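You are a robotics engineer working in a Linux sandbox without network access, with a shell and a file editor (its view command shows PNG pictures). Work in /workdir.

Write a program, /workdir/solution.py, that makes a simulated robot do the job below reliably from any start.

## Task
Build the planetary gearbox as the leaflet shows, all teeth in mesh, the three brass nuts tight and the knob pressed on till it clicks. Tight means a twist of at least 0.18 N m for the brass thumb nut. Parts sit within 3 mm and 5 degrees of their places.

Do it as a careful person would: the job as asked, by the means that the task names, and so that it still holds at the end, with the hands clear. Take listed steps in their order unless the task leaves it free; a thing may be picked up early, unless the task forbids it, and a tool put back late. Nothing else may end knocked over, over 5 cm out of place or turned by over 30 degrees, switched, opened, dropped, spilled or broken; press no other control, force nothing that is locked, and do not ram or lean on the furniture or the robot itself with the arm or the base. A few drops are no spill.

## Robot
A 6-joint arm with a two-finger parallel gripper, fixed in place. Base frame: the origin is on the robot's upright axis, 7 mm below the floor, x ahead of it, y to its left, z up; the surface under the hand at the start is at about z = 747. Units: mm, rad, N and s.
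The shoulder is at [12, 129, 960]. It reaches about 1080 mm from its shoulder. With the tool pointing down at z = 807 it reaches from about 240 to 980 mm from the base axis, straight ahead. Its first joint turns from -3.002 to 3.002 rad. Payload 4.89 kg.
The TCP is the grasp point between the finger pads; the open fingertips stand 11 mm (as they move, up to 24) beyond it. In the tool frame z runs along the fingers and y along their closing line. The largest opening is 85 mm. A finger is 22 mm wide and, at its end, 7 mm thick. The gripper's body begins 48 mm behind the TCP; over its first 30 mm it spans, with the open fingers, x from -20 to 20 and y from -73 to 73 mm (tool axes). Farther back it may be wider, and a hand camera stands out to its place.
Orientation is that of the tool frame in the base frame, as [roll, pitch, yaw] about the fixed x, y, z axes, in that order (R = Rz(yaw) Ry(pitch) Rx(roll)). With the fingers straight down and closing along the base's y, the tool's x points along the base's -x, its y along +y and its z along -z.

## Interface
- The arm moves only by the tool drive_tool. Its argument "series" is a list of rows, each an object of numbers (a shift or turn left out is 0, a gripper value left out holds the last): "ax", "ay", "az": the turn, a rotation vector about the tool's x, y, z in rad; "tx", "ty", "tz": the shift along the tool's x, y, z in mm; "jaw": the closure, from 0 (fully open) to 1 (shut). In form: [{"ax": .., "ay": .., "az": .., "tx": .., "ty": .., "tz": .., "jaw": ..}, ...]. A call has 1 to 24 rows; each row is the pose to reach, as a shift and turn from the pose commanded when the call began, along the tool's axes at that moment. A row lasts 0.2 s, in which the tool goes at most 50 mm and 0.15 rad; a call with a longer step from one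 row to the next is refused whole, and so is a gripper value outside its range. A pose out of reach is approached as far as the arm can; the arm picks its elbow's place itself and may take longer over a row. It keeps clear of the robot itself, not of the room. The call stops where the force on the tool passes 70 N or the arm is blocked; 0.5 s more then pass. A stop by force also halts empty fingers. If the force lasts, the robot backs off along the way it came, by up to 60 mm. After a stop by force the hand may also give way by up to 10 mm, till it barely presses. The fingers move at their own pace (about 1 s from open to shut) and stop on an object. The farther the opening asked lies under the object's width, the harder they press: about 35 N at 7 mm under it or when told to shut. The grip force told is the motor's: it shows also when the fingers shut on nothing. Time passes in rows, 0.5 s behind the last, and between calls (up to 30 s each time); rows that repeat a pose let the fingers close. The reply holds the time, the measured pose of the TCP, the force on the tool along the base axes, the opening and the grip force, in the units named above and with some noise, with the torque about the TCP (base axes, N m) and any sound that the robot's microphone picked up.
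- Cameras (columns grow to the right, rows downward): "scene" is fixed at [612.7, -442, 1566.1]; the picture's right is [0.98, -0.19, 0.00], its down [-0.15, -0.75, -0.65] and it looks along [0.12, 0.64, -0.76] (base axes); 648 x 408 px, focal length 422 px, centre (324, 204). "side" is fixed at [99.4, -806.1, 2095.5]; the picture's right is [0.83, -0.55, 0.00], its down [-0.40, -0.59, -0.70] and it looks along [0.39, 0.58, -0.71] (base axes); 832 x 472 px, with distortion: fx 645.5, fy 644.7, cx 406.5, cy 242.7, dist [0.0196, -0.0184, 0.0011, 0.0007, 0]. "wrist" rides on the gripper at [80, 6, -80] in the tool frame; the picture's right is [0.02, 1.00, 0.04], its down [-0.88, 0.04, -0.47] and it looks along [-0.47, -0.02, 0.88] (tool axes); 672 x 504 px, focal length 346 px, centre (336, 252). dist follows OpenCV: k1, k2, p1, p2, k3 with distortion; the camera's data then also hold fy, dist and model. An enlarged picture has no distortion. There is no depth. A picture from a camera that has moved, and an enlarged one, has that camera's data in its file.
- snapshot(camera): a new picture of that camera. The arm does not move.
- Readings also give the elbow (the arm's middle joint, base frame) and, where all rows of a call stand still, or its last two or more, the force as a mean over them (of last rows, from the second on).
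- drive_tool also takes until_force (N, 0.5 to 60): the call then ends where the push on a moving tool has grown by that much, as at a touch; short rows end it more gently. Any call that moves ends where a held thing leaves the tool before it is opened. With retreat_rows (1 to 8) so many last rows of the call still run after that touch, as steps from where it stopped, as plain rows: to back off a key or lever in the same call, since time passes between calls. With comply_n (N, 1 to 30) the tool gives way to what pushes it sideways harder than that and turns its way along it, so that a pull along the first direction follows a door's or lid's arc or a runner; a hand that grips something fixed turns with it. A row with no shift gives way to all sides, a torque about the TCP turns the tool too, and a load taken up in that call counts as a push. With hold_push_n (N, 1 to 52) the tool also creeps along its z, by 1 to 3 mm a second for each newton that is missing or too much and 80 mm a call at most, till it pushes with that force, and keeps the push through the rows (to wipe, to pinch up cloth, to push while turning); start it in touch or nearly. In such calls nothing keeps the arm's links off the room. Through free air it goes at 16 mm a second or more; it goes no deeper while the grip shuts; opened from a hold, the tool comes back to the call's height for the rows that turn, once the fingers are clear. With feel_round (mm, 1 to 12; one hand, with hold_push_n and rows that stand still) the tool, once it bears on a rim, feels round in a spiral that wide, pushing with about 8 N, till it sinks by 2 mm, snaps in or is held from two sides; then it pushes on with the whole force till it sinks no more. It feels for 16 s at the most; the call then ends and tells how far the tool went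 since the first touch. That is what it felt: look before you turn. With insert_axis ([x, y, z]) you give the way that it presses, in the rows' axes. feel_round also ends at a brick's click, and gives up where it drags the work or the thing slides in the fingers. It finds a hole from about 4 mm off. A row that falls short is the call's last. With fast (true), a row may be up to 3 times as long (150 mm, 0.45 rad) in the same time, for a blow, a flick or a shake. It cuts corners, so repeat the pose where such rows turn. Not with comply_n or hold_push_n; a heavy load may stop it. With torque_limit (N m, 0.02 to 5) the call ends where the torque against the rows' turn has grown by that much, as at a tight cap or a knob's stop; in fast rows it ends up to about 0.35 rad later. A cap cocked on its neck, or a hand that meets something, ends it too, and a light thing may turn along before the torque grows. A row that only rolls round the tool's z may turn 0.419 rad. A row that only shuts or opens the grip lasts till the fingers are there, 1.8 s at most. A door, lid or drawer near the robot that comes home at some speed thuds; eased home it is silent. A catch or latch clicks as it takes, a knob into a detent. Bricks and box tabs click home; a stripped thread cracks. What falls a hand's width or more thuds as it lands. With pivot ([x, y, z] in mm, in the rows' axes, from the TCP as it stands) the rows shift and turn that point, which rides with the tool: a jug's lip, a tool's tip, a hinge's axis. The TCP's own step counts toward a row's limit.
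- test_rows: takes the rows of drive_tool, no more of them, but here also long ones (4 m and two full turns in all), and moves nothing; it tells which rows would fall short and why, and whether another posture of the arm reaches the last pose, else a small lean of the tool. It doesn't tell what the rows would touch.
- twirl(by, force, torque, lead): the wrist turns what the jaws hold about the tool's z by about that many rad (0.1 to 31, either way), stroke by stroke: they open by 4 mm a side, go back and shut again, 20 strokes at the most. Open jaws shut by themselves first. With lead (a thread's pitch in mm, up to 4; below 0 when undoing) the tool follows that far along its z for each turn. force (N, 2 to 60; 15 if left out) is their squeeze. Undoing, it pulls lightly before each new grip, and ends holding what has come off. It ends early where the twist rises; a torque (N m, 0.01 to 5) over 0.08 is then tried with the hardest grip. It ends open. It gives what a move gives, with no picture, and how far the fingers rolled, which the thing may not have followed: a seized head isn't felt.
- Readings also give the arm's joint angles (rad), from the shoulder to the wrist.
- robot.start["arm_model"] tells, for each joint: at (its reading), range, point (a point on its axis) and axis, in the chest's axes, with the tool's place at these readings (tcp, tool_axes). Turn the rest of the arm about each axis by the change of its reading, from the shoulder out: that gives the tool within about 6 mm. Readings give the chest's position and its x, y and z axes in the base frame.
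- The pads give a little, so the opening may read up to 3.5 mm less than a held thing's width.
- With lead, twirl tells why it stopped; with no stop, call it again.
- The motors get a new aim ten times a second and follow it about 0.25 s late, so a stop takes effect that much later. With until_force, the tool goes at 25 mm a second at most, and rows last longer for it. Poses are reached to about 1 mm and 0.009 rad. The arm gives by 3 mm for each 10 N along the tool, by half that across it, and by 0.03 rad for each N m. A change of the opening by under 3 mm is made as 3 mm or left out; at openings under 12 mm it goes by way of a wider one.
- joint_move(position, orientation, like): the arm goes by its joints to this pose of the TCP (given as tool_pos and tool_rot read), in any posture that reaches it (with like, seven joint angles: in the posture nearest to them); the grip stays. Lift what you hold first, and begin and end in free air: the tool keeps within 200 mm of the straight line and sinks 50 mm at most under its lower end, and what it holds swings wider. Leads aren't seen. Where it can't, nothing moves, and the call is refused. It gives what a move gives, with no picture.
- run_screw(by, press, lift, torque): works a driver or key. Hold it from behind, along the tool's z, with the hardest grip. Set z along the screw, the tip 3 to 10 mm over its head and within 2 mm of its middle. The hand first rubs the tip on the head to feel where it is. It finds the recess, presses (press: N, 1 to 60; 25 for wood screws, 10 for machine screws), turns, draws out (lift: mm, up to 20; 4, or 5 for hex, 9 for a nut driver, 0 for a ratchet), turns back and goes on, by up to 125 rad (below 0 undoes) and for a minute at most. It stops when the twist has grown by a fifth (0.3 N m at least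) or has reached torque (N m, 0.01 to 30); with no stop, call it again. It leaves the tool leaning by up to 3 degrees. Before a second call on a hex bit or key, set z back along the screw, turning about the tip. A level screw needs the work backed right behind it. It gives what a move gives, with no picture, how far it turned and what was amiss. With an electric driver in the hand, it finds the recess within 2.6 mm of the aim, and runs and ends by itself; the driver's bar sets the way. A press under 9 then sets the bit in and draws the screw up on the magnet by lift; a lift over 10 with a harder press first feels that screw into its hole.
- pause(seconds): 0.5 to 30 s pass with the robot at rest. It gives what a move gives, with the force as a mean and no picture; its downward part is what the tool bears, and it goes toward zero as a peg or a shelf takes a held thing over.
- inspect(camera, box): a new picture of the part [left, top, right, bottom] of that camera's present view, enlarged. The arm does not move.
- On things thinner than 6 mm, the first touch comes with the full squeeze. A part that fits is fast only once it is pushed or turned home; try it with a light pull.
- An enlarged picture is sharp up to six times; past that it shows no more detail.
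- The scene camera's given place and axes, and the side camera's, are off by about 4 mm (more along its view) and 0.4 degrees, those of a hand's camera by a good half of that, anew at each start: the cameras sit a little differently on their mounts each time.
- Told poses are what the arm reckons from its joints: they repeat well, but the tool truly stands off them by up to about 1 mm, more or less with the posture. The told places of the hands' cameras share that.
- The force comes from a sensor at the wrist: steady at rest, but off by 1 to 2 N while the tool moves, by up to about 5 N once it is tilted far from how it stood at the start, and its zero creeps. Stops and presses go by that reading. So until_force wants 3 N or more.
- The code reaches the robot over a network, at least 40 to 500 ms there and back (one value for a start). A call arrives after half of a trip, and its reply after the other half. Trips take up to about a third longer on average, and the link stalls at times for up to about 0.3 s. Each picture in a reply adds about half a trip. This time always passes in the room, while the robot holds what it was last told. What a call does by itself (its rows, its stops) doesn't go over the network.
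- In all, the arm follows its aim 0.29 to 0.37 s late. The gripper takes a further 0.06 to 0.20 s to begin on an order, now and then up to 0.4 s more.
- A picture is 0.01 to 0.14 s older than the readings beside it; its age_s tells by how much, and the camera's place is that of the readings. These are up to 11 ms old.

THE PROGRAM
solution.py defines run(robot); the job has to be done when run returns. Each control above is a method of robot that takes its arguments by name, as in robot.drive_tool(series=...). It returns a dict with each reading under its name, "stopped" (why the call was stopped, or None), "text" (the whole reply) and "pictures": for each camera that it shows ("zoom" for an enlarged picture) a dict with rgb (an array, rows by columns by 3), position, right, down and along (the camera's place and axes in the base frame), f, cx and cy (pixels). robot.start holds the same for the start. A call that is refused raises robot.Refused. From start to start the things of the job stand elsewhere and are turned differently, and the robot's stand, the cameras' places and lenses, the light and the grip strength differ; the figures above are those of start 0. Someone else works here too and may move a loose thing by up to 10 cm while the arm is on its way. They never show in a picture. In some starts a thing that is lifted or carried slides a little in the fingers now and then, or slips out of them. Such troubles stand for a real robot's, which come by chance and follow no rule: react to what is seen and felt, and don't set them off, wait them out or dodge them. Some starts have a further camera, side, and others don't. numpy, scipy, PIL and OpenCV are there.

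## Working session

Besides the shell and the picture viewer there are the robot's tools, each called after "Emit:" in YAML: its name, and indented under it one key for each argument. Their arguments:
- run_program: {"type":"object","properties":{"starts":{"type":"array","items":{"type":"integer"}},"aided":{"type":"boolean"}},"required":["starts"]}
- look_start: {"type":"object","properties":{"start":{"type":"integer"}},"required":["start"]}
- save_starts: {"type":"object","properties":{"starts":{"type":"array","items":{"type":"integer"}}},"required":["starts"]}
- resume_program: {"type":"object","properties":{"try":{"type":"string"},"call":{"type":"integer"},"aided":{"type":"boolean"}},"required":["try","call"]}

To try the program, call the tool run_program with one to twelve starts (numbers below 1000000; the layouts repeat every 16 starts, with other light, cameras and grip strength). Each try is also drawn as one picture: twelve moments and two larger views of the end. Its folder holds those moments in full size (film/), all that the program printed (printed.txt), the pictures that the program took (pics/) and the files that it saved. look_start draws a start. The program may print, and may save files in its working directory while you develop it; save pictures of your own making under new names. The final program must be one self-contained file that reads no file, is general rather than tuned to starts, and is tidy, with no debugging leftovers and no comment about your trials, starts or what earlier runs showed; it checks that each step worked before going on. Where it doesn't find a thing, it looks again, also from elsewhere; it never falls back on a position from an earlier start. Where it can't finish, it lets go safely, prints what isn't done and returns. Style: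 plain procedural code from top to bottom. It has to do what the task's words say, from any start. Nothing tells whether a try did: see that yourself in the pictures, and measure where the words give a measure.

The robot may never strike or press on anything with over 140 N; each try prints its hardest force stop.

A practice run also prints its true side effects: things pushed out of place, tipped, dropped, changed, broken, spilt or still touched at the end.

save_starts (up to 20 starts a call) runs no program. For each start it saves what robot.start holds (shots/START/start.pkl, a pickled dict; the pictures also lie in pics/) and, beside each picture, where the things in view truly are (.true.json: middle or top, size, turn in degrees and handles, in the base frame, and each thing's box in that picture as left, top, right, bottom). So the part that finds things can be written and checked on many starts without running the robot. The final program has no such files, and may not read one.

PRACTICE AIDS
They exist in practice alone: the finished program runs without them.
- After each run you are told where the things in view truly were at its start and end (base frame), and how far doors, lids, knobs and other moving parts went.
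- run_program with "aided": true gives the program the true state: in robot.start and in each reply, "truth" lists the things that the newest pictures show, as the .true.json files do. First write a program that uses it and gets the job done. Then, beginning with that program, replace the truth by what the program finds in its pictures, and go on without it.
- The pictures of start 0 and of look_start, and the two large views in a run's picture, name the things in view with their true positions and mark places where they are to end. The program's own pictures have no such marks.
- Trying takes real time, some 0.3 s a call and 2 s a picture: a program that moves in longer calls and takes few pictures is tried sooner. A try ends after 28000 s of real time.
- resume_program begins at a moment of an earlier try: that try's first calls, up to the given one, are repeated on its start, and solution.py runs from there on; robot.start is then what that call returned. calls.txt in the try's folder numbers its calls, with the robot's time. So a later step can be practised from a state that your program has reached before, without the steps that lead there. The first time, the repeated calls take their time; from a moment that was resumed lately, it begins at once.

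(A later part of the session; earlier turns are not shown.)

```bash
cd /workdir && cat mk.sh && wc -l src/* && cat src/e_job.py
```

```text
#!/bin/bash
# usage: mk.sh [extra.py]  -> dev solution.py ;  mk.sh final -> tidy solution.py
cd /workdir
if [ "$1" = final ]; then cat src/?_*.py > solution.py; else cat src/?_*.py $1 dev/wrap.py > solution.py; fi
python3 -c "import solution"; python3 -m pyflakes solution.py 2>/dev/null; wc -l solution.py
  210 src/a_shapes.py
  299 src/b_vision.py
  190 src/c_motion.py
  338 src/d_find.py
  409 src/e_job.py
 1446 total


# ---------------------------------------------------------------- picking parts up

# Where each kind is gripped: the width there, the height of the middle of the contact, how far the
# fingertips reach past it, its place ahead of and to the left of the part's axis, and the turn
# from one such grip to the next.
GRIPS = {
    'ring': dict(width=16.5, level=10.5, depth=4.0, ahead=0, left=67.8, turn=2 * np.pi / TEETH['ring']),
    'sun': dict(width=12.0, level=31.0, depth=6.0, ahead=0, left=0, turn=np.pi / 12),
    'planet': dict(width=22.0, level=17.5, depth=3.5, ahead=0, left=0, turn=np.pi / 12),
    'carrier': dict(width=20.0, level=5.0, depth=3.2, ahead=30, left=0, turn=2 * np.pi / 3),
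    'nut': dict(width=25.4, level=11.0, depth=4.5, ahead=0, left=0, turn=np.pi / 12),
    'bush': dict(width=26.0, level=11.0, depth=3.5, ahead=4, left=0, turn=np.pi / 12),
    'knob': dict(width=38.0, level=20.0, depth=6.0, ahead=0, left=0, turn=np.pi / 3),
}
# A second place to grip a part that has fallen.
SPARE_GRIPS = {
    'sun': dict(width=22.0, level=17.0, depth=4.0),
    'planet': dict(width=50.0, level=6.0, depth=5.5),
    'nut': dict(width=14.4, level=2.5, depth=2.4),
    'bush': dict(width=18.1, level=2.2, depth=2.0),
    'knob': dict(width=22.1, level=6.0, depth=5.0),
}
# How much wider than a part the fingers open for it.
SLACK = 8.0
# How far the hand can lean near the bench, with its camera above and below.
LEAN_BACK, LEAN_AHEAD = np.radians(56), np.radians(41)
UPRIGHT = np.radians(14)


def standing_lean(hold):
    """The lean of the hand at which a part held like this stands upright."""
    return np.arctan2(-hold[0, 2], -hold[2, 2])


def grips(kind, pose, any_way):
    """The tool poses that grip the part, each with its width and how awkward it is: square to the
    part as it is mounted, or any way that serves to move it and turn it upright."""
    fallen = any_way and kind in COMPACT and (tilt_of(pose) > 0.05 or pose[2, 3] > now['bench'] + 3)
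    places = [GRIPS[kind]] + ([dict(GRIPS[kind], **SPARE_GRIPS[kind])] if fallen else [])
    offsets = [(a, d) for a in (0, -4, 4, -7, 7) for d in (0, 3, -1.5, -3, -4.5)] if any_way else [(0, 0), (-4, 0), (4, 0)]
    for rank, grip in enumerate(places):
        width, level, depth, ahead, left = (now['scale'] * grip[key] for key in ('width', 'level', 'depth', 'ahead', 'left'))
        for spin in np.arange(0, 2 * np.pi - 0.01, np.pi / 18 if fallen else grip['turn']):
            frame = pose @ turn(z=spin) @ shift(0 if fallen else ahead, left, level)
            for lean in np.radians(np.arange(-180, 180, 4)) if any_way else (0.0,):
                tool = frame @ turn(y=-lean) @ DOWN
                slant = np.arctan2(-tool[2, 0], -tool[2, 2])
                if abs(tool[2, 1]) > 0.5 or abs(slant) > LEAN_AHEAD or swivel(tool) > 2.1:
                    continue
                left_over = abs(lean - np.clip(lean, -LEAN_BACK, LEAN_AHEAD))
                awkward = 1.2 * swivel(tool) ** 2 + 4 * abs(slant) + 8 * abs(tool[2, 1]) + 2 * rank
                awkward += 10 * (1 + left_over) * max(left_over, 0.2)
                for aside, deeper in offsets:
                    if depth + deeper > -0.3 * depth:
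                        cost = awkward + 0.5 * abs(aside) - (0.2 if deeper > 0 else 0.8) * deeper
                        yield tool @ shift(aside, 0, depth + deeper - fingertip(width)), width, cost


def best_grip(part, any_way):
    """The grip with the most room round it that the arm can reach, as (tool, width), or None."""
    own = points_of([part])
    around = points_of([thing for thing in beside(part[1][:3, 3], 260 if any_way else 200) if thing is not part])
    best, best_score = None, -np.inf
    for tool, width, awkward in sorted(grips(*part, any_way), key=lambda grip: grip[2]):
        if 6 - awkward <= best_score:
            break
        if not reachable(shift(z=35) @ tool, 4) or lowest(tool, width) < own[:, 2].min() + 0.6:
            continue
        if any_way and gaps(tool, width + 4, own).min() < 0.7:
            continue
        room = gaps(tool, width + SLACK, around).min(initial=6)
        score = room + 10 * min(room - 0.7, 0) - awkward
        if room > (-2 if any_way else -0.5) and score > best_score:
            best, best_score = (tool, width), score
    return best


def check_hold():
    """Measures how the part sits in the fingers. One picture tells little about its distance, so
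    the part is taken to sit as deep as before unless it has plainly slid."""
    if not now['held']:
        return False
    kind, hold = now['held']
    views, others = [look_at(kind, now['tool'] @ hold, 8)], list(now['built'].values())
    pose, frame = now['tool'] @ hold, now['tool'] @ shift(z=20)
    seen, matched = fit(kind, pose, views, (1, 1, 0.15, 0.003, 0.006, 0.1), others=others, frame=frame)
    change = inverse(pose) @ seen
    if matched > 0.7 and np.linalg.norm(change[:3, 3]) < 0.9:
        seen = pose @ shift(*0.7 * change[:3, 3]) @ turn(*rotvec(change))
    else:
        for sunk, tipped in (0, 0), (4, 0), (8, 0), (2, 0.2), (2, -0.2), (2, 0.45), (2, -0.45):
            guess = frame @ shift(z=sunk) @ turn(y=tipped) @ inverse(frame) @ pose
            guess = search(kind, turns_of(kind, guess) if kind in COMPACT else [guess], views, 8, others)[0]
            other, score = fit(kind, guess, views, (4, 1, 4, 0.01, 0.2, 0.2), (3, 2.5, 2) + WIDTHS, others, frame)
            if score > matched + 0.04:
                seen, matched = other, score
    if matched > MATCH:
        now['held'] = kind, inverse(now['tool']) @ seen
    return matched > MATCH


def pick(part, tool, width):
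    """Grips the part and lifts it off. A last look from just above tells whether it is still there."""
    kind, pose = part
    up = unit([0, 0, 1] - tool[2, 1] * tool[:3, 1])
    above = shift(*up / up[2] * (points_of([part])[:, 2].max() + 5 - lowest(tool, width)))
    if travel(within_reach(above @ tool, 2), width + SLACK):
        return
    others = [thing for thing in beside(pose[:3, 3]) if thing is not part]
    seen, matched = fit(kind, pose, [look_at(kind, pose, 6)], LYING, others=others)
    if matched < 0.45:
        return
    tool = shift(*middle_of(kind, seen) - middle_of(kind, pose)) @ tool
    go(within_reach(above @ tool, 2), rest=0)
    if go(tool, step=5, until_force=7) and now['tool'][2, 3] > tool[2, 3] + 2.5:
        return
    set_fingers(0)
    if abs(now['opening'] - width) > 4.5:
        set_fingers(max(now['opening'] + 5, width + SLACK))
        return
    forget(part)
    now.update(held=(kind, inverse(now['tool']) @ seen), gripped_at=now['opening'])
    go(within_reach(shift(z=20) @ now['aim'], 3), step=10, rest=0)


def put_down():
    """Sets the held part on a free place of the bench, as nearly upright as the hand can turn it."""
    kind, hold = now['held']
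    lean = np.clip(standing_lean(hold), -LEAN_BACK, LEAN_AHEAD)
    around, base, best, best_score = points_of(things())[::3], now['base'][:3, 3], None, -np.inf
    for site in [a + share * (b - a) for a in now['sites'] for b in now['sites'] for share in (0.25, 0.5)]:
        tool = hand(site, outward(site), lean)
        tool = shift(*(site - middle_of(kind, tool @ hold))[:2], site[2] - lowest(tool, now['opening'], now['held'])) @ tool
        room = min(np.hypot(*(around - site).T[:2]).min() - SHAPES[kind]['radius'], 3 * gaps(tool, 60, around).min(), 55)
        beyond = apart(apply(tool, [0, 0, -150]), now['shoulder']) - apart(base, now['shoulder'])
        beyond = max(beyond - 30, apart(site, now['shoulder']) - apart(base, now['shoulder']), 0)
        score = room - 0.5 * beyond - 100 * (not reachable(tool, 30)) - 0.03 * (apart(site, now['tool'][:3, 3]) + apart(site, base))
        if score > best_score:
            best, best_score = tool, score
    travel(shift(z=14) @ best)
    if now['held']:
        go(shift(z=-4) @ best, step=3, rest=0, until_force=5)
        now['loose'].append((kind, standing(middle_of(kind, now['tool'] @ hold), yaw_of(now['tool'] @ hold))))
        now['held'] = None
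        set_fingers(now['opening'] + 12)
        withdraw()


def fetch(part):
    """Picks the part up; returns whether it is held fit for mounting. One that is out of straight
    reach or has fallen over is gripped as it comes, to be put down on a better place."""
    square = best_grip(part, False) if tilt_of(part[1]) < 2 * UPRIGHT else None
    grip = square or best_grip(part, True)
    if grip:
        pick(part, *grip)
    return check_hold() and bool(square) and held_square()


def held_square():
    return tilt_of(DOWN @ now['held'][1]) < UPRIGHT


def recover():
    """Empties the hand after a setback, looks for whatever has gone astray and checks the work."""
    if now['held']:
        put_down()
    let_go()
    if missing():
        find_missing(np.r_[now['tool'][:2, 3], now['bench']])
    hover(now['base'][:3, 3], 145 if missing() else 110)
    if check_base():
        measure_gears()
        return True
    return bool(measure_base())


# ---------------------------------------------------------------- building

STEPS = [('ring', 0), ('sun', 0), ('planet', 0), ('planet', 1), ('planet', 2), ('carrier', 0),
         ('nut', 0), ('nut', 1), ('nut', 2), ('bush', 0), ('knob', 0)]
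# For each kind: the level of its seat, how far above that it meets its post or rim, how near to
# the seat it gets by just being lowered, and the turn from one way it fits to the next.
SEATS = {
    'ring': dict(level=FLOOR, meets=4.0, home=2.0, turn=np.pi / 24),
    'sun': dict(level=FLOOR, meets=10.6, home=2.0, turn=2 * np.pi / TEETH['sun']),
    'planet': dict(level=FLOOR, meets=41.7, home=2.0, turn=2 * np.pi / TEETH['planet']),
    'carrier': dict(level=SHOULDER, meets=18.7, home=2.0, turn=2 * np.pi / 3),
    'nut': dict(level=SHOULDER + 8, meets=10.7, home=8.8, turn=np.pi / 12),
    'bush': dict(level=SHOULDER + 2.95, meets=25.0, home=2.0, turn=np.pi / 12),
    'knob': dict(level=FLOOR + 40.55, meets=10.4, home=4.0, turn=np.pi / 3),
}
# Twists in N m: where a nut has run down, the least that counts as tight, and what it is given.
SNUG, TIGHT, FIRM = 0.08, 0.18, 0.23


def stud_direction(number):
    return yaw_of(now['base']) + 2 * np.pi * number / 3


def tooth_phase(kind, number):
    """The phase, over one tooth, that the ring or the sun asks of the planet on this stud."""
    sense = 1 if kind == 'ring' else -1
    return wrap(sense * TEETH[kind] * (yaw_of(now['built'][kind, 0][1]) - stud_direction(number)))


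def seat(step):
    """The pose in which the part of this step belongs; gears are turned so that their teeth mesh."""
    kind, number = step
    spin = 0.0
    if kind == 'sun':
        spin = -tooth_phase('ring', 0) / TEETH['sun']
    elif kind == 'planet':
        ring, sun = tooth_phase('ring', number), tooth_phase('sun', number)
        spin = (ring + wrap(sun - ring) / 2) / TEETH['planet']
    elif kind == 'knob':
        spin = yaw_of(now['built']['sun', 0][1]) - stud_direction(0)
    place = now['scale'] * np.array([STUD_CIRCLE if kind in ('planet', 'nut') else 0, 0, SEATS[kind]['level']])
    return now['base'] @ turn(z=2 * np.pi * number / 3) @ shift(*place) @ turn(z=spin)


def best_seat(step, like=None):
    """Of all the ways the held part fits, the one that leaves the fingers the most room, or the one
    nearest to the pose like."""
    poses = [seat(step) @ turn(z=spin) for spin in np.arange(0, 2 * np.pi - 0.01, SEATS[step[0]]['turn'])]
    if like is not None:
        return min(poses, key=lambda pose: abs(wrap(yaw_of(pose) - yaw_of(like))))
    around = points_of(now['built'].values())

    def cost(pose):
        tool = pose @ inverse(now['held'][1])
        crowded = np.log(np.exp(-gaps(tool, now['opening'] + 5, around)).sum() + 0.05)
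        return crowded + swivel(tool) ** 2 + 100 * max(0, swivel(tool) - 1.6)

    return min(poses, key=cost)


def height_over(pose):
    return (now['tool'] @ now['held'][1])[2, 3] - pose[2, 3] if now['held'] else np.inf


def press(tool, force):
    """Lowers the tool toward a pose, and past it, till it meets this force."""
    go(shift(z=-2 - 0.5 * force) @ tool, step=3 if force < 20 else 2, rest=0, until_force=force)


def wiggle(tool, radius, rock):
    """Keeps a light push on the held part while it circles and rocks a little about its axis."""
    level = at_height(tool, now['aim'][2, 3])
    axis = shift(*(level @ now['held'][1])[:3, 3])
    rock *= min(1, 22 / SHAPES[now['held'][0]]['radius'])
    poses = [shift(*radius * heading(a)) @ axis @ turn(z=rock * np.sin(1.5 * a)) @ inverse(axis) @ level
             for a in np.linspace(0, 4 * np.pi, 20)]
    drive(poses + [level] * 3, hold_push_n=7)


def insert(step):
    """Carries the held part over its seat and lowers it home. Returns whether it got there."""
    kind = step[0]
    goal, above = best_seat(step), shift(z=(SEATS[kind]['meets'] + 4.5) * now['scale'])
    home = SEATS[kind]['home'] * now['scale']
    tool = above @ goal @ inverse(now['held'][1])
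    travel(at_height(tool, max(tool[2, 3], safe_height(tool))))
    for _ in range(4):
        if not (now['held'] and check_base() and check_hold() and held_square()):
            return False
        goal = best_seat(step, now['tool'] @ now['held'][1])
        tool = goal @ inverse(now['held'][1])
        go(above @ tool, step=5, until_force=8)
        if now['held']:
            settle(above @ tool, now['held'][1][:3, 3])
        if now['held']:
            press(tool, 6)
        for size in (0.7, 1.0, 1.7):
            threaded = height_over(goal) < (SEATS[kind]['meets'] - 2) * now['scale']
            if now['held'] and height_over(goal) > home:
                wiggle(tool, min(size, 1.0) if threaded else size, 0.045 * size)
        if height_over(goal) <= home:
            return True
        if now['held']:
            go(above @ tool, step=4, until_force=12)
    return False


def twirl(torque):
    """Turns the nut stroke by stroke till it resists. Returns why that ended."""
    for _ in range(4):
        stopped = read(now['robot'].twirl(by=31, force=15, torque=torque, lead=1.0))['stopped']
        now['aim'] = now['tool']
        if stopped:
            return stopped
    return ''


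def nip(tool, squeeze):
    """Turns the nut in small steps till the twist is firm or the pads slip, bearing down on it so that
    the base doesn't turn along. Returns the least twist of the last three steps."""
    width = GRIPS['nut']['width'] * now['scale']
    go(tool)
    level, unloaded, twists = now['tool'][2, 3], now['twist'], [0.0]
    set_fingers(width - squeeze)
    drive([now['aim']] * 3, hold_push_n=9)
    while min(twists[-3:]) <= FIRM and now['tool'][2, 3] > level - 2.5 and len(twists) < 14:
        drive([now['aim'] @ turn(z=angle) for angle in (0.025, 0.05)], hold_push_n=9)
        twists.append(now['twist'] - unloaded)
    set_fingers(width + 9)
    return min(twists[-3:])


def tighten(step, pose):
    """Runs the nut at pose down its stud, gripped afresh on the stud's axis. Returns whether it is tight."""
    grip = GRIPS['nut']
    point = apply(seat(step), [0, 0, grip['level'] - grip['depth'] + fingertip(grip['width'])])
    raised = shift(z=(pose - seat(step))[2, 3])
    if now['held']:
        now['held'] = None
        set_fingers(now['opening'] + 6)
    else:
        across = outward(point) + wrap(stud_direction(step[1]) - outward(point), np.pi)
        travel(raised @ hand(point + [0, 0, 14], across), grip['width'] * now['scale'] + 6)
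    tool = hand(point, hand_yaw(now['aim']))
    go(raised @ tool, step=3, until_force=10)
    settle(raised @ tool)
    twirl(SNUG)
    # A hard grip shakes the work, so lighter ones come first.
    if any(nip(tool, squeeze) > FIRM for squeeze in (3, 6, 12)):
        return True
    # Pads that slip under the push hold more without it.
    go(tool)
    stopped = twirl(FIRM) + twirl(FIRM + 0.03)
    return 'rose to the torque' in stopped or any(float(twist) > TIGHT for twist in re.findall(r'([0-9.]+) N m', stopped))


def press_knob(step):
    """Lets go of the knob and presses on its top with the shut fingertips till it clicks."""
    let_go()
    top = apply(seat(step), [0, 0, SHAPES['knob']['height'] * now['scale'] + fingertip(0)])
    tool = hand(top, outward(top))
    travel(shift(z=14) @ tool)
    set_fingers(0)
    for force in (30, 45, 60, 60):
        if not now['clicked']:
            press(tool, force)
    go(shift(z=14) @ tool, step=6)
    return now['clicked']


def check_work(step, pose):
    """Looks the work over. The part just let go at pose counts as built if it sits in its seat."""
    kind, goal = step[0], seat(step)
    hover(goal[:3, 3], 110)
    pose = shift(*goal[:3, 3]) @ turn(z=yaw_of(pose))
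    pose, matched = locate(kind, pose, [look_at(kind, pose, 6)], 1, SEATED, list(now['built'].values()))
    if matched < MATCH or apart(pose[:3, 3], goal[:3, 3]) > 3.5 or abs(pose[2, 3] - goal[2, 3]) > 2:
        note(kind, pose)
        return False
    now['built'][step] = kind, pose
    if kind in ('sun', 'planet'):
        measure_gears()
    if kind == 'bush':
        sun = now['built']['sun', 0][1]
        views = [look(apply(sun, [0, 0, 47 * now['scale']]), 10)]
        hexagons = (fit('sun', sun @ turn(z=spin), views, SEATED, others=mounted(('sun', 0))) for spin in (0, np.pi / 6))
        now['built']['sun', 0] = 'sun', best_of(hexagons)[0]
    return True


def on_seat(step, pose):
    """Whether a loose part already sits where lowering it would bring it."""
    x, y, z = (pose - seat(step))[:3, 3]
    return np.hypot(x, y) < 2 and z < SEATS[step[0]]['home'] * now['scale'] and tilt_of(pose) < 0.12


def mount(step):
    """Does one step of the leaflet, starting it afresh after a setback. Returns whether it is done."""
    kind, now['clicked'] = step[0], False
    for _ in range(12):
        part = find(kind)
        if part is None:
            return False
        if on_seat(step, part[1]) or fetch(part) and insert(step):
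            forget(part)
            pose = now['tool'] @ now['held'][1] if now['held'] else part[1]
            fast = tighten(step, pose) if kind == 'nut' else press_knob(step) if kind == 'knob' else True
            let_go()
            if check_work(step, pose):
                return fast
        if not recover():
            return False
    return False


def run(robot):
    left = list(STEPS)
    try:
        if get_bearings(robot):
            while left and mount(left[0]):
                left.pop(0)
        if now['held']:
            put_down()
        withdraw()
        go(within_reach(shift(z=60) @ now['aim']), step=30)
    except robot.Refused as refusal:
        print('The robot refused a move:', refusal)
    if left:
        print('Not done:', ', '.join(f'{kind} {number + 1}' if COUNTS[kind] > 1 else kind for kind, number in left))
    else:
        print('The gearbox is built: teeth in mesh, nuts tight, knob clicked on.')
```

```bash
cd /workdir && ./mk.sh && cat dev/wrap.py && cat dev/summ.py && cat src/c_motion.py
```

```text
1530 solution.py


# ======== development wrapper ========
import pickle as _pk, time as _tm, sys as _sys
_LOG = []; _T0 = _tm.time()
_ST = dict(call=0, n=0)
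class _Rob:
    def __init__(s, r): s.r = r; s.start = r.start; s.Refused = r.Refused
    def __getattr__(s, name):
        f = getattr(s.r, name)
        def g(**kw):
            r = f(**kw); _ST['call'] += 1; _ST['t'] = r.get('time', _ST.get('t'))
            if 'tool_pos' in r:
                ex = [l for l in r['text'].split('\n') if l.split(':')[0] not in ('time', 'tool_pos', 'tool_rot', 'contact_force', 'moment', 'opening', 'grip_force', 'joint angles', 'elbow', 'chest position', 'chest axes', "joints allow a turn about the tool's z of")]
                fr = _sys._getframe(1); nm = []
                while fr and len(nm) < 4: nm.append(fr.f_code.co_name); fr = fr.f_back
                line = f"#{_ST['call']} t{r['time']} {name[:5]} {'<'.join(nm[1:])} {r['tool_pos']} y{r['tool_rot'][2]} F{r['contact_force']} M{r['moment']} op{r['opening']} g{r['grip_force']} { {k: v for k, v in kw.items() if k != 'series'} or ''} {' | '.join(ex)}"
                _F.write(line + '\n'); _F.flush()
            if 'truth' in r and r['truth']: _ST['truth'] = r['truth']
            return r
        return g
def _dbg(*a):
    _F.write(' '.join(str(x) for x in a) + '\n'); _F.flush()
def _ps(p): return f"{p[:3, 3].round(2).tolist()} yaw {np.degrees(yaw_of(p)):.2f} tilt {np.degrees(p[:2, 2]).round(2).tolist()}" + (' FLIP' if p[2, 2] < 0.5 else '')
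_from_hand = from_hand
def from_hand(*a, **k):
    v = _from_hand(*a, **k); v['n'] = _ST['call']
    _LOG.append(('view', dict({k: x for k, x in v.items() if k not in ('rgb', 'tones')}, png=cv2.imencode('.png', v['rgb'])[1])))
    return v
def _who(n=3):
    fr = _sys._getframe(2); nm = []
    while fr and len(nm) < n:
        if fr.f_code.co_name[0] not in '<_' and fr.f_code.co_name != 'locate': nm.append(fr.f_code.co_name)
        fr = fr.f_back
    return nm
_fit = fit
def fit(kind, pose, views, spread, *a, **k):
    p, m = _fit(kind, pose, views, spread, *a, **k)
    _dbg(f"  fit[{len(_LOG)}]", kind, _who()[0], [v['n'] for v in views], _ps(p), 'd', (p - pose)[:3, 3].round(2).tolist(), f'm={m:.2f}')
    _LOG.append(('fit', kind, pose, [v['n'] for v in views], spread, a, k, p, m, now['scale'], _who()[0]))
    return p, m
def _traced(name, show):
    f = globals()[name]
    def _g(*a, **k):
        r = f(*a, **k); _dbg(f"> #{_ST['call']} t{_ST.get('t')} {name}", show(a, r)); return r
    globals()[name] = _g
def _hs(): return now['held'] and f"{now['held'][0]} {_ps(DOWN @ now['held'][1])} op {now['opening']}"
_traced('calibrate', lambda a, r: (r, round(now['scale'], 4), round(now['bench'], 2), now['camera_error'][:3, 3], rotvec(now['camera_error'])))
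_traced('find_missing', lambda a, r: (a, missing()))
_traced('recognise', lambda a, r: (a[0], a[1].round(), r is not None and _ps(r)))
_traced('examine', lambda a, r: (a[0], a[1].round(), r is not None and _ps(r)))
_traced('spot_on_work', lambda a, r: (a[0], r))
_traced('on_seat', lambda a, r: r)
_traced('fetch', lambda a, r: r)
_traced('check_base', lambda a, r: (r, _ps(now['base'])))
_traced('find', lambda a, r: r and (r[0], _ps(r[1])))
_traced('measure_base', lambda a, r: bool(r) and _ps(now['base']))
_traced('best_grip', lambda a, r: (a[1], r and (f'swivel {swivel(r[0]):.2f} lean {np.degrees(tilt_of(r[0] @ DOWN)):.0f} spare {spare_reach(r[0]):.0f}')))
_traced('pick', lambda a, r: _hs())
_traced('check_hold', lambda a, r: (r, _hs()))
_traced('put_down', lambda a, r: now['tool'][:3, 3])
_traced('recover', lambda a, r: (r, _snap('recover')))
_traced('press', lambda a, r: (a[1], (now['tool'] - a[0])[:3, 3].round(2), now['clicked']))
_traced('wiggle', lambda a, r: (a[1], (now['tool'] - a[0])[:3, 3].round(2)))
_traced('insert', lambda a, r: (a, r))
_traced('nip', lambda a, r: (a[1:], r))
_traced('tighten', lambda a, r: r)
_traced('check_work', lambda a, r: (r, r and _ps(inverse(seat(a[0])) @ now['built'][a[0]][1])))
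_traced('mount', lambda a, r: (a, r, _snap(a[0][0] + str(a[0][1]))))
_traced('get_bearings', lambda a, r: (r, _snap('start')))
_print = print
def print(*a):
    _print(*a); _dbg('PRINT', *a)
def _snap(tag):
    _pk.dump({k: v for k, v in now.items() if k != 'robot'}, open(f"now_{_ST['call']}_{tag}.pkl", 'wb')); _dbg('SNAP', _ST['call'], tag)
_SAVE = False
_run = run
def run(robot):
    global _F
    _F = open('trace.txt', 'w'); np.set_printoptions(suppress=True, precision=3, linewidth=200)
    try:
        _run(_Rob(robot))
    finally:
        _pk.dump(_LOG, open('log.pkl', 'wb')); _dbg('cpu', _tm.process_time(), 'wall', _T0, _tm.time() - _T0)
import sys,re,glob,collections
for d in sorted(sum([glob.glob(f'/workdir/runs/{a}*') for a in sys.argv[1:]],[])):
    L=open(d+'/trace.txt').read().split('\n'); ev=[]; low=collections.defaultdict(list)
    for l in L:
        l=l.replace('np.float64','').replace('array','')
        w=l.split()
        if l.startswith('>'):
            n,name,rest=w[1],w[3],' '.join(w[4:]).replace(', ',',')
            if name=='calibrate': ev.append('cal'+rest[:12].replace('(','').replace(')',''))
            elif name=='find_missing' and not rest.startswith('((),[])'): ev.append(f'{n} search{rest[rest.rfind("["):]}')
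            elif name in('find','pick','best_grip') and rest=='None': ev.append(f'{n} {name} None')
            elif name in('check_hold','check_work') and rest.startswith('(False'): ev.append(f'{n} {name} F')
            elif name in('measure_base','tighten') and rest=='False': ev.append(f'{n} {name} F')
            elif name=='insert' and 'False' in rest: ev.append(f'{n} insert F')
            elif name=='examine': ev.append(f'{n} exam '+rest.split("'")[1][:2]+('F' if 'False' in rest else ''))
            elif name=='on_seat' and 'True' in rest: ev.append(f'{n} on_seat')
            elif name=='recover' and 'False' in rest: ev.append(f'{n} recover F')
            elif name=='check_base' and 'False' in rest: ev.append(f'{n} check_base F')
            elif name=='nip': ev.append('nip'+re.sub(r'[()]','',rest).replace(',,',':')[:7])
            elif name=='put_down': ev.append(f'{n} put_down')
            elif name=='wiggle': ev.append(f'{n} wiggle{rest}')
            elif name=='press' and not rest.startswith('(6,'): ev.append('p'+rest[1:3])
            elif name=='find':
                t=[float(x) for x in re.search(r'tilt \[(.*?)\]',rest).group(1).split(',')]
                if max(map(abs,t))>3 or 'FLIP' in rest: ev.append(f'{n} tilted{t}'+('FLIP' if 'FLIP' in rest else ''))
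            elif name=='mount': ev.append('<'+rest.split("'")[1][:2]+('>' if 'True' in rest else ' FAILED>'))
        elif l.startswith('#'):
            if ' twirl ' in l and "'torque': 0.08" not in l: ev.append('HARD'+('' if 'rose' in l else l[-22:]))
            elif 'torque_limit' in l: ev.append('nip'+(re.search(r'in row (\d+): the torque grew',l) or [0,'X'])[1])
            elif 'left the tool' in l: ev.append(f'{w[0]} DROP@{w[3]}')
            elif 'stopped' in l and 'as much as was asked' not in l and 'rose to the torque' not in l: ev.append(f'{w[0]} {w[3]} '+l[l.index('stopped'):][:90])
            elif 'short' in l or 'reach' in l: ev.append(f'{w[0]} '+l[-150:])
            if 'heard' in l: ev.append(f'{w[0]} '+l[l.index('heard'):].split('|')[0].strip())
        elif l.startswith('  fit'):
            if w[2] in('check_base','pick','check_work','find'): low[w[2]].append((float(w[-1][2:]),w[1],w[0][3:]))
        elif l.startswith('INJECT'): ev.append(l)
        elif l.startswith('cpu'): ev.append(f'cpu {float(w[1]):.0f} start {float(w[3])%1e5:.0f} wall {float(w[4]):.0f}')
    print(d.split('/')[-1],'; '.join(ev).replace('>; <',' ').replace('; nip',' n'))
    print('    min',{k:min([x for x in v if x[1]!='sun'] or v) for k,v in low.items()})


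# ---------------------------------------------------------------- moving the arm

DOWN = np.diag([-1.0, 1.0, -1.0, 1.0])
# How far the arm gives way along the tool, in mm for each newton.
GIVE = 0.42
# How near the wrist may come to the shoulder.
FOLDED = 190


def hand(point, yaw, lean=0.0):
    """Tool pose, fingers down and leaning toward yaw; the camera looks toward yaw too."""
    return shift(*point) @ turn(z=yaw) @ turn(y=-lean) @ DOWN


def hand_yaw(tool):
    return yaw_of(tool @ DOWN)


def outward(point):
    """The direction from the arm's upright axis to the point."""
    x, y = np.asarray(point)[:2] - now['shoulder'][:2]
    return np.arctan2(y, x)


def pan_to(point):
    """The direction of the arm's plane when the wrist is at this point."""
    return outward(point) - np.arcsin(min(1, now['arm']['aside'] / apart(point, now['shoulder'])))


def swivel(tool):
    """How far the hand is turned from facing away from the robot."""
    return abs(wrap(hand_yaw(tool) - outward(tool[:3, 3])))


def spare_reach(tool):
    """How much farther the arm could stretch at this tool pose."""
    arm = now['arm']
    wrist = apply(tool, [0, 0, -arm['hand']])
    aside = heading(pan_to(wrist) + np.pi / 2)
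    wrist = wrist - arm['aside'] * aside - arm['wrist'] * unit(np.cross(tool[:3, 2], aside))
    return arm['length'] - np.linalg.norm(wrist - now['shoulder'])


def within_reach(tool, spare=8.0):
    """The tool pose, moved toward the robot or away from it as far as need be."""
    for _ in range(4):
        left = spare_reach(tool)
        tool = shift(*(left - np.clip(left, spare, now['arm']['length'] - FOLDED)) * heading(outward(tool[:3, 3]))) @ tool
    return tool


def reachable(tool, spare):
    return spare < spare_reach(tool) < now['arm']['length'] - FOLDED


def camera_body():
    return apply(now['mount'], [0, 0, -12])


def lowest(tool, opening, held=None):
    """Height of the lowest point of the hand, its camera and what it holds."""
    tip = fingertip(opening)
    corners = [(x * half, y * (opening / 2 + thick), tip - up)
               for half, thick, up in ((11, 7, 0), (20, 20, 37)) for x in (-1, 1) for y in (-1, 1)]
    heights = [apply(tool, corners)[:, 2].min(), apply(tool, camera_body())[2] - 24]
    return min(heights + [points_of([(held[0], tool @ held[1])])[:, 2].min()] if held else heights)


def gaps(tool, opening, points):
    """Roughly how far each point is from the hand."""
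    local = apply(inverse(tool), points)
    x, y, up = np.abs(local[:, 0]), np.abs(local[:, 1]) - opening / 2, fingertip(opening) - local[:, 2]
    fingers = np.max([x - np.interp(up, [33, 39], [11, 20]), -up, np.interp(up, [37, 70], [0, -opening]) - y,
                      y - np.interp(up, [3, 7, 33, 70], [7, 13.5, 13.5, 58 - opening / 3])], axis=0)
    body = np.maximum(np.hypot(local[:, 0], local[:, 1]) - 45, local[:, 2] + 60)
    return np.min([fingers, body, np.linalg.norm(local - camera_body(), axis=1) - 24], axis=0)


def read(reply):
    """Takes in the readings of a reply."""
    tool = shift(*reply['tool_pos'])
    tool[:3, :3] = Rotation.from_euler('xyz', reply['tool_rot']).as_matrix()
    now.update(tool=tool, reading=tool, opening=reply['opening'], push=reply['contact_force'][2],
               twist=reply['moment'][2], squeezing=reply['grip_force'] > 3)
    if any(word in line for line in reply['text'].split('\n') if 'heard' in line for word in ('snap', 'click')):
        now['clicked'] = True
    if now['opening'] < now['gripped_at'] - 4 or 'left the tool' in reply['text']:
        now['held'] = None
    return reply


def drive(poses, opening=None, **options):
    """Takes the tool through the poses, one a row. Returns why it was stopped, or None."""
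    for first in range(0, len(poses), 24):
        rows = []
        for pose in poses[first:first + 24]:
            step = inverse(now['aim']) @ pose
            rows.append(dict(zip(('tx', 'ty', 'tz', 'ax', 'ay', 'az'), np.r_[step[:3, 3], rotvec(step)].tolist())))
        if opening is not None:
            rows[0]['jaw'] = float(np.clip(1 - opening / 85, 0, 1))
        reply = read(now['robot'].drive_tool(series=rows, **options))
        if reply['stopped'] or 'out of reach' in reply['text']:
            now['aim'] = now['tool']
            return reply['stopped'] or 'out of reach'
        # Rows count from the commanded pose, so the estimate of it is kept in step with the readings.
        error = inverse(pose) @ shift(z=-GIVE * now['push'] * (abs(now['push']) > 5)) @ now['tool']
        share = 1.0 if np.linalg.norm(error[:3, 3]) > 2 else 0.4
        now['aim'] = pose @ shift(*share * error[:3, 3]) @ turn(*0.3 * rotvec(error))
    return None


def line(start, end, step):
    """Poses from start to end; the wrist turns the way that keeps it off its stops."""
    yaws = [pan_to(p[:3, 3]) + wrap(hand_yaw(p) - pan_to(p[:3, 3])) for p in (start, end)]
    leans = [rotvec(p @ DOWN @ turn(z=-yaw)) for p, yaw in zip((start, end), yaws)]
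    a, b = (np.r_[p[:3, 3], lean, yaw] for p, lean, yaw in zip((start, end), leans, yaws))
    count = int(max(np.linalg.norm((b - a)[:3]) / step, np.linalg.norm((b - a)[3:]) / 0.12)) + 1
    return [shift(*v[:3]) @ turn(*v[3:6]) @ turn(z=v[6]) @ DOWN for v in np.linspace(a, b, count + 1)[1:]]


def go(end, step=15.0, rest=1, opening=None, **options):
    """Goes straight to a pose and rests there for so many rows."""
    return drive(line(now['aim'], end, step) + [end] * rest, opening, **options)


def at_height(tool, z):
    return shift(z=z - tool[2, 3]) @ tool


def safe_height(tool):
    """The height of the TCP at which hand and load pass over all parts of the kit."""
    top = points_of(things())[:, 2].max(initial=now['bench'] + 64)
    return top + 10 + tool[2, 3] - lowest(tool, 10, now['held'])


def travel(end, opening=None):
    """Goes up, across over everything on the bench, and down."""
    start = now['aim']
    z = max(start[2, 3], end[2, 3], safe_height(start), safe_height(end))
    step = 28 if now['held'] else 42
    up = line(start, within_reach(at_height(start, z)), step) if z > start[2, 3] + 1 else [start]
    across = [within_reach(pose, 2) for pose in line(up[-1], within_reach(at_height(end, z)), step)]
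    down = line(across[-1], end, step)
    if opening is not None and start[2, 3] < safe_height(start) - 1:
        return drive(up) or drive(across + down + [end], opening)
    return drive(up + across + down + [end], opening)


def hover(point, height=0.0, swivelled=0.0, opening=85):
    """Takes the hand over a point for a look at it, leaning where it is far away."""
    for lean in np.arange(0, 0.61, 0.05):
        tool = hand(point, outward(point) + swivelled, lean)
        rise = max(safe_height(tool), now['bench'] + height) - point[2]
        tool = tool @ shift(z=-rise / np.cos(lean))
        if spare_reach(tool) > 15:
            break
    travel(within_reach(tool), opening)


def settle(tool, point=(0, 0, 24), within=0.25):
    """Brings a point of the tool level with where the pose puts it. The arm ignores very small
    steps, so each try swings out a little and back."""
    for _ in range(7):
        error = tool[:3, :3].T @ (apply(now['tool'], point) - apply(tool, point))
        wrong = (np.abs(error) > within) * [1, 1, 0]
        if not wrong.any():
            return
        if drive([tool @ shift(*(wrong * np.sign(error) * -2.5)), tool, tool]):
            return


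def set_fingers(opening):
    aim = now['aim']
    if not drive([aim] * 2, opening):
        now['aim'] = aim


def let_go():
    """Opens just enough to free whatever the fingers are shut on, and rises clear."""
    now['held'] = None
    if now['squeezing']:
        set_fingers(now['opening'] + 5)
    withdraw()


def withdraw():
    if now['aim'][2, 3] < safe_height(now['aim']):
        go(within_reach(at_height(now['aim'], safe_height(now['aim'])), 3), step=20, rest=0)
```

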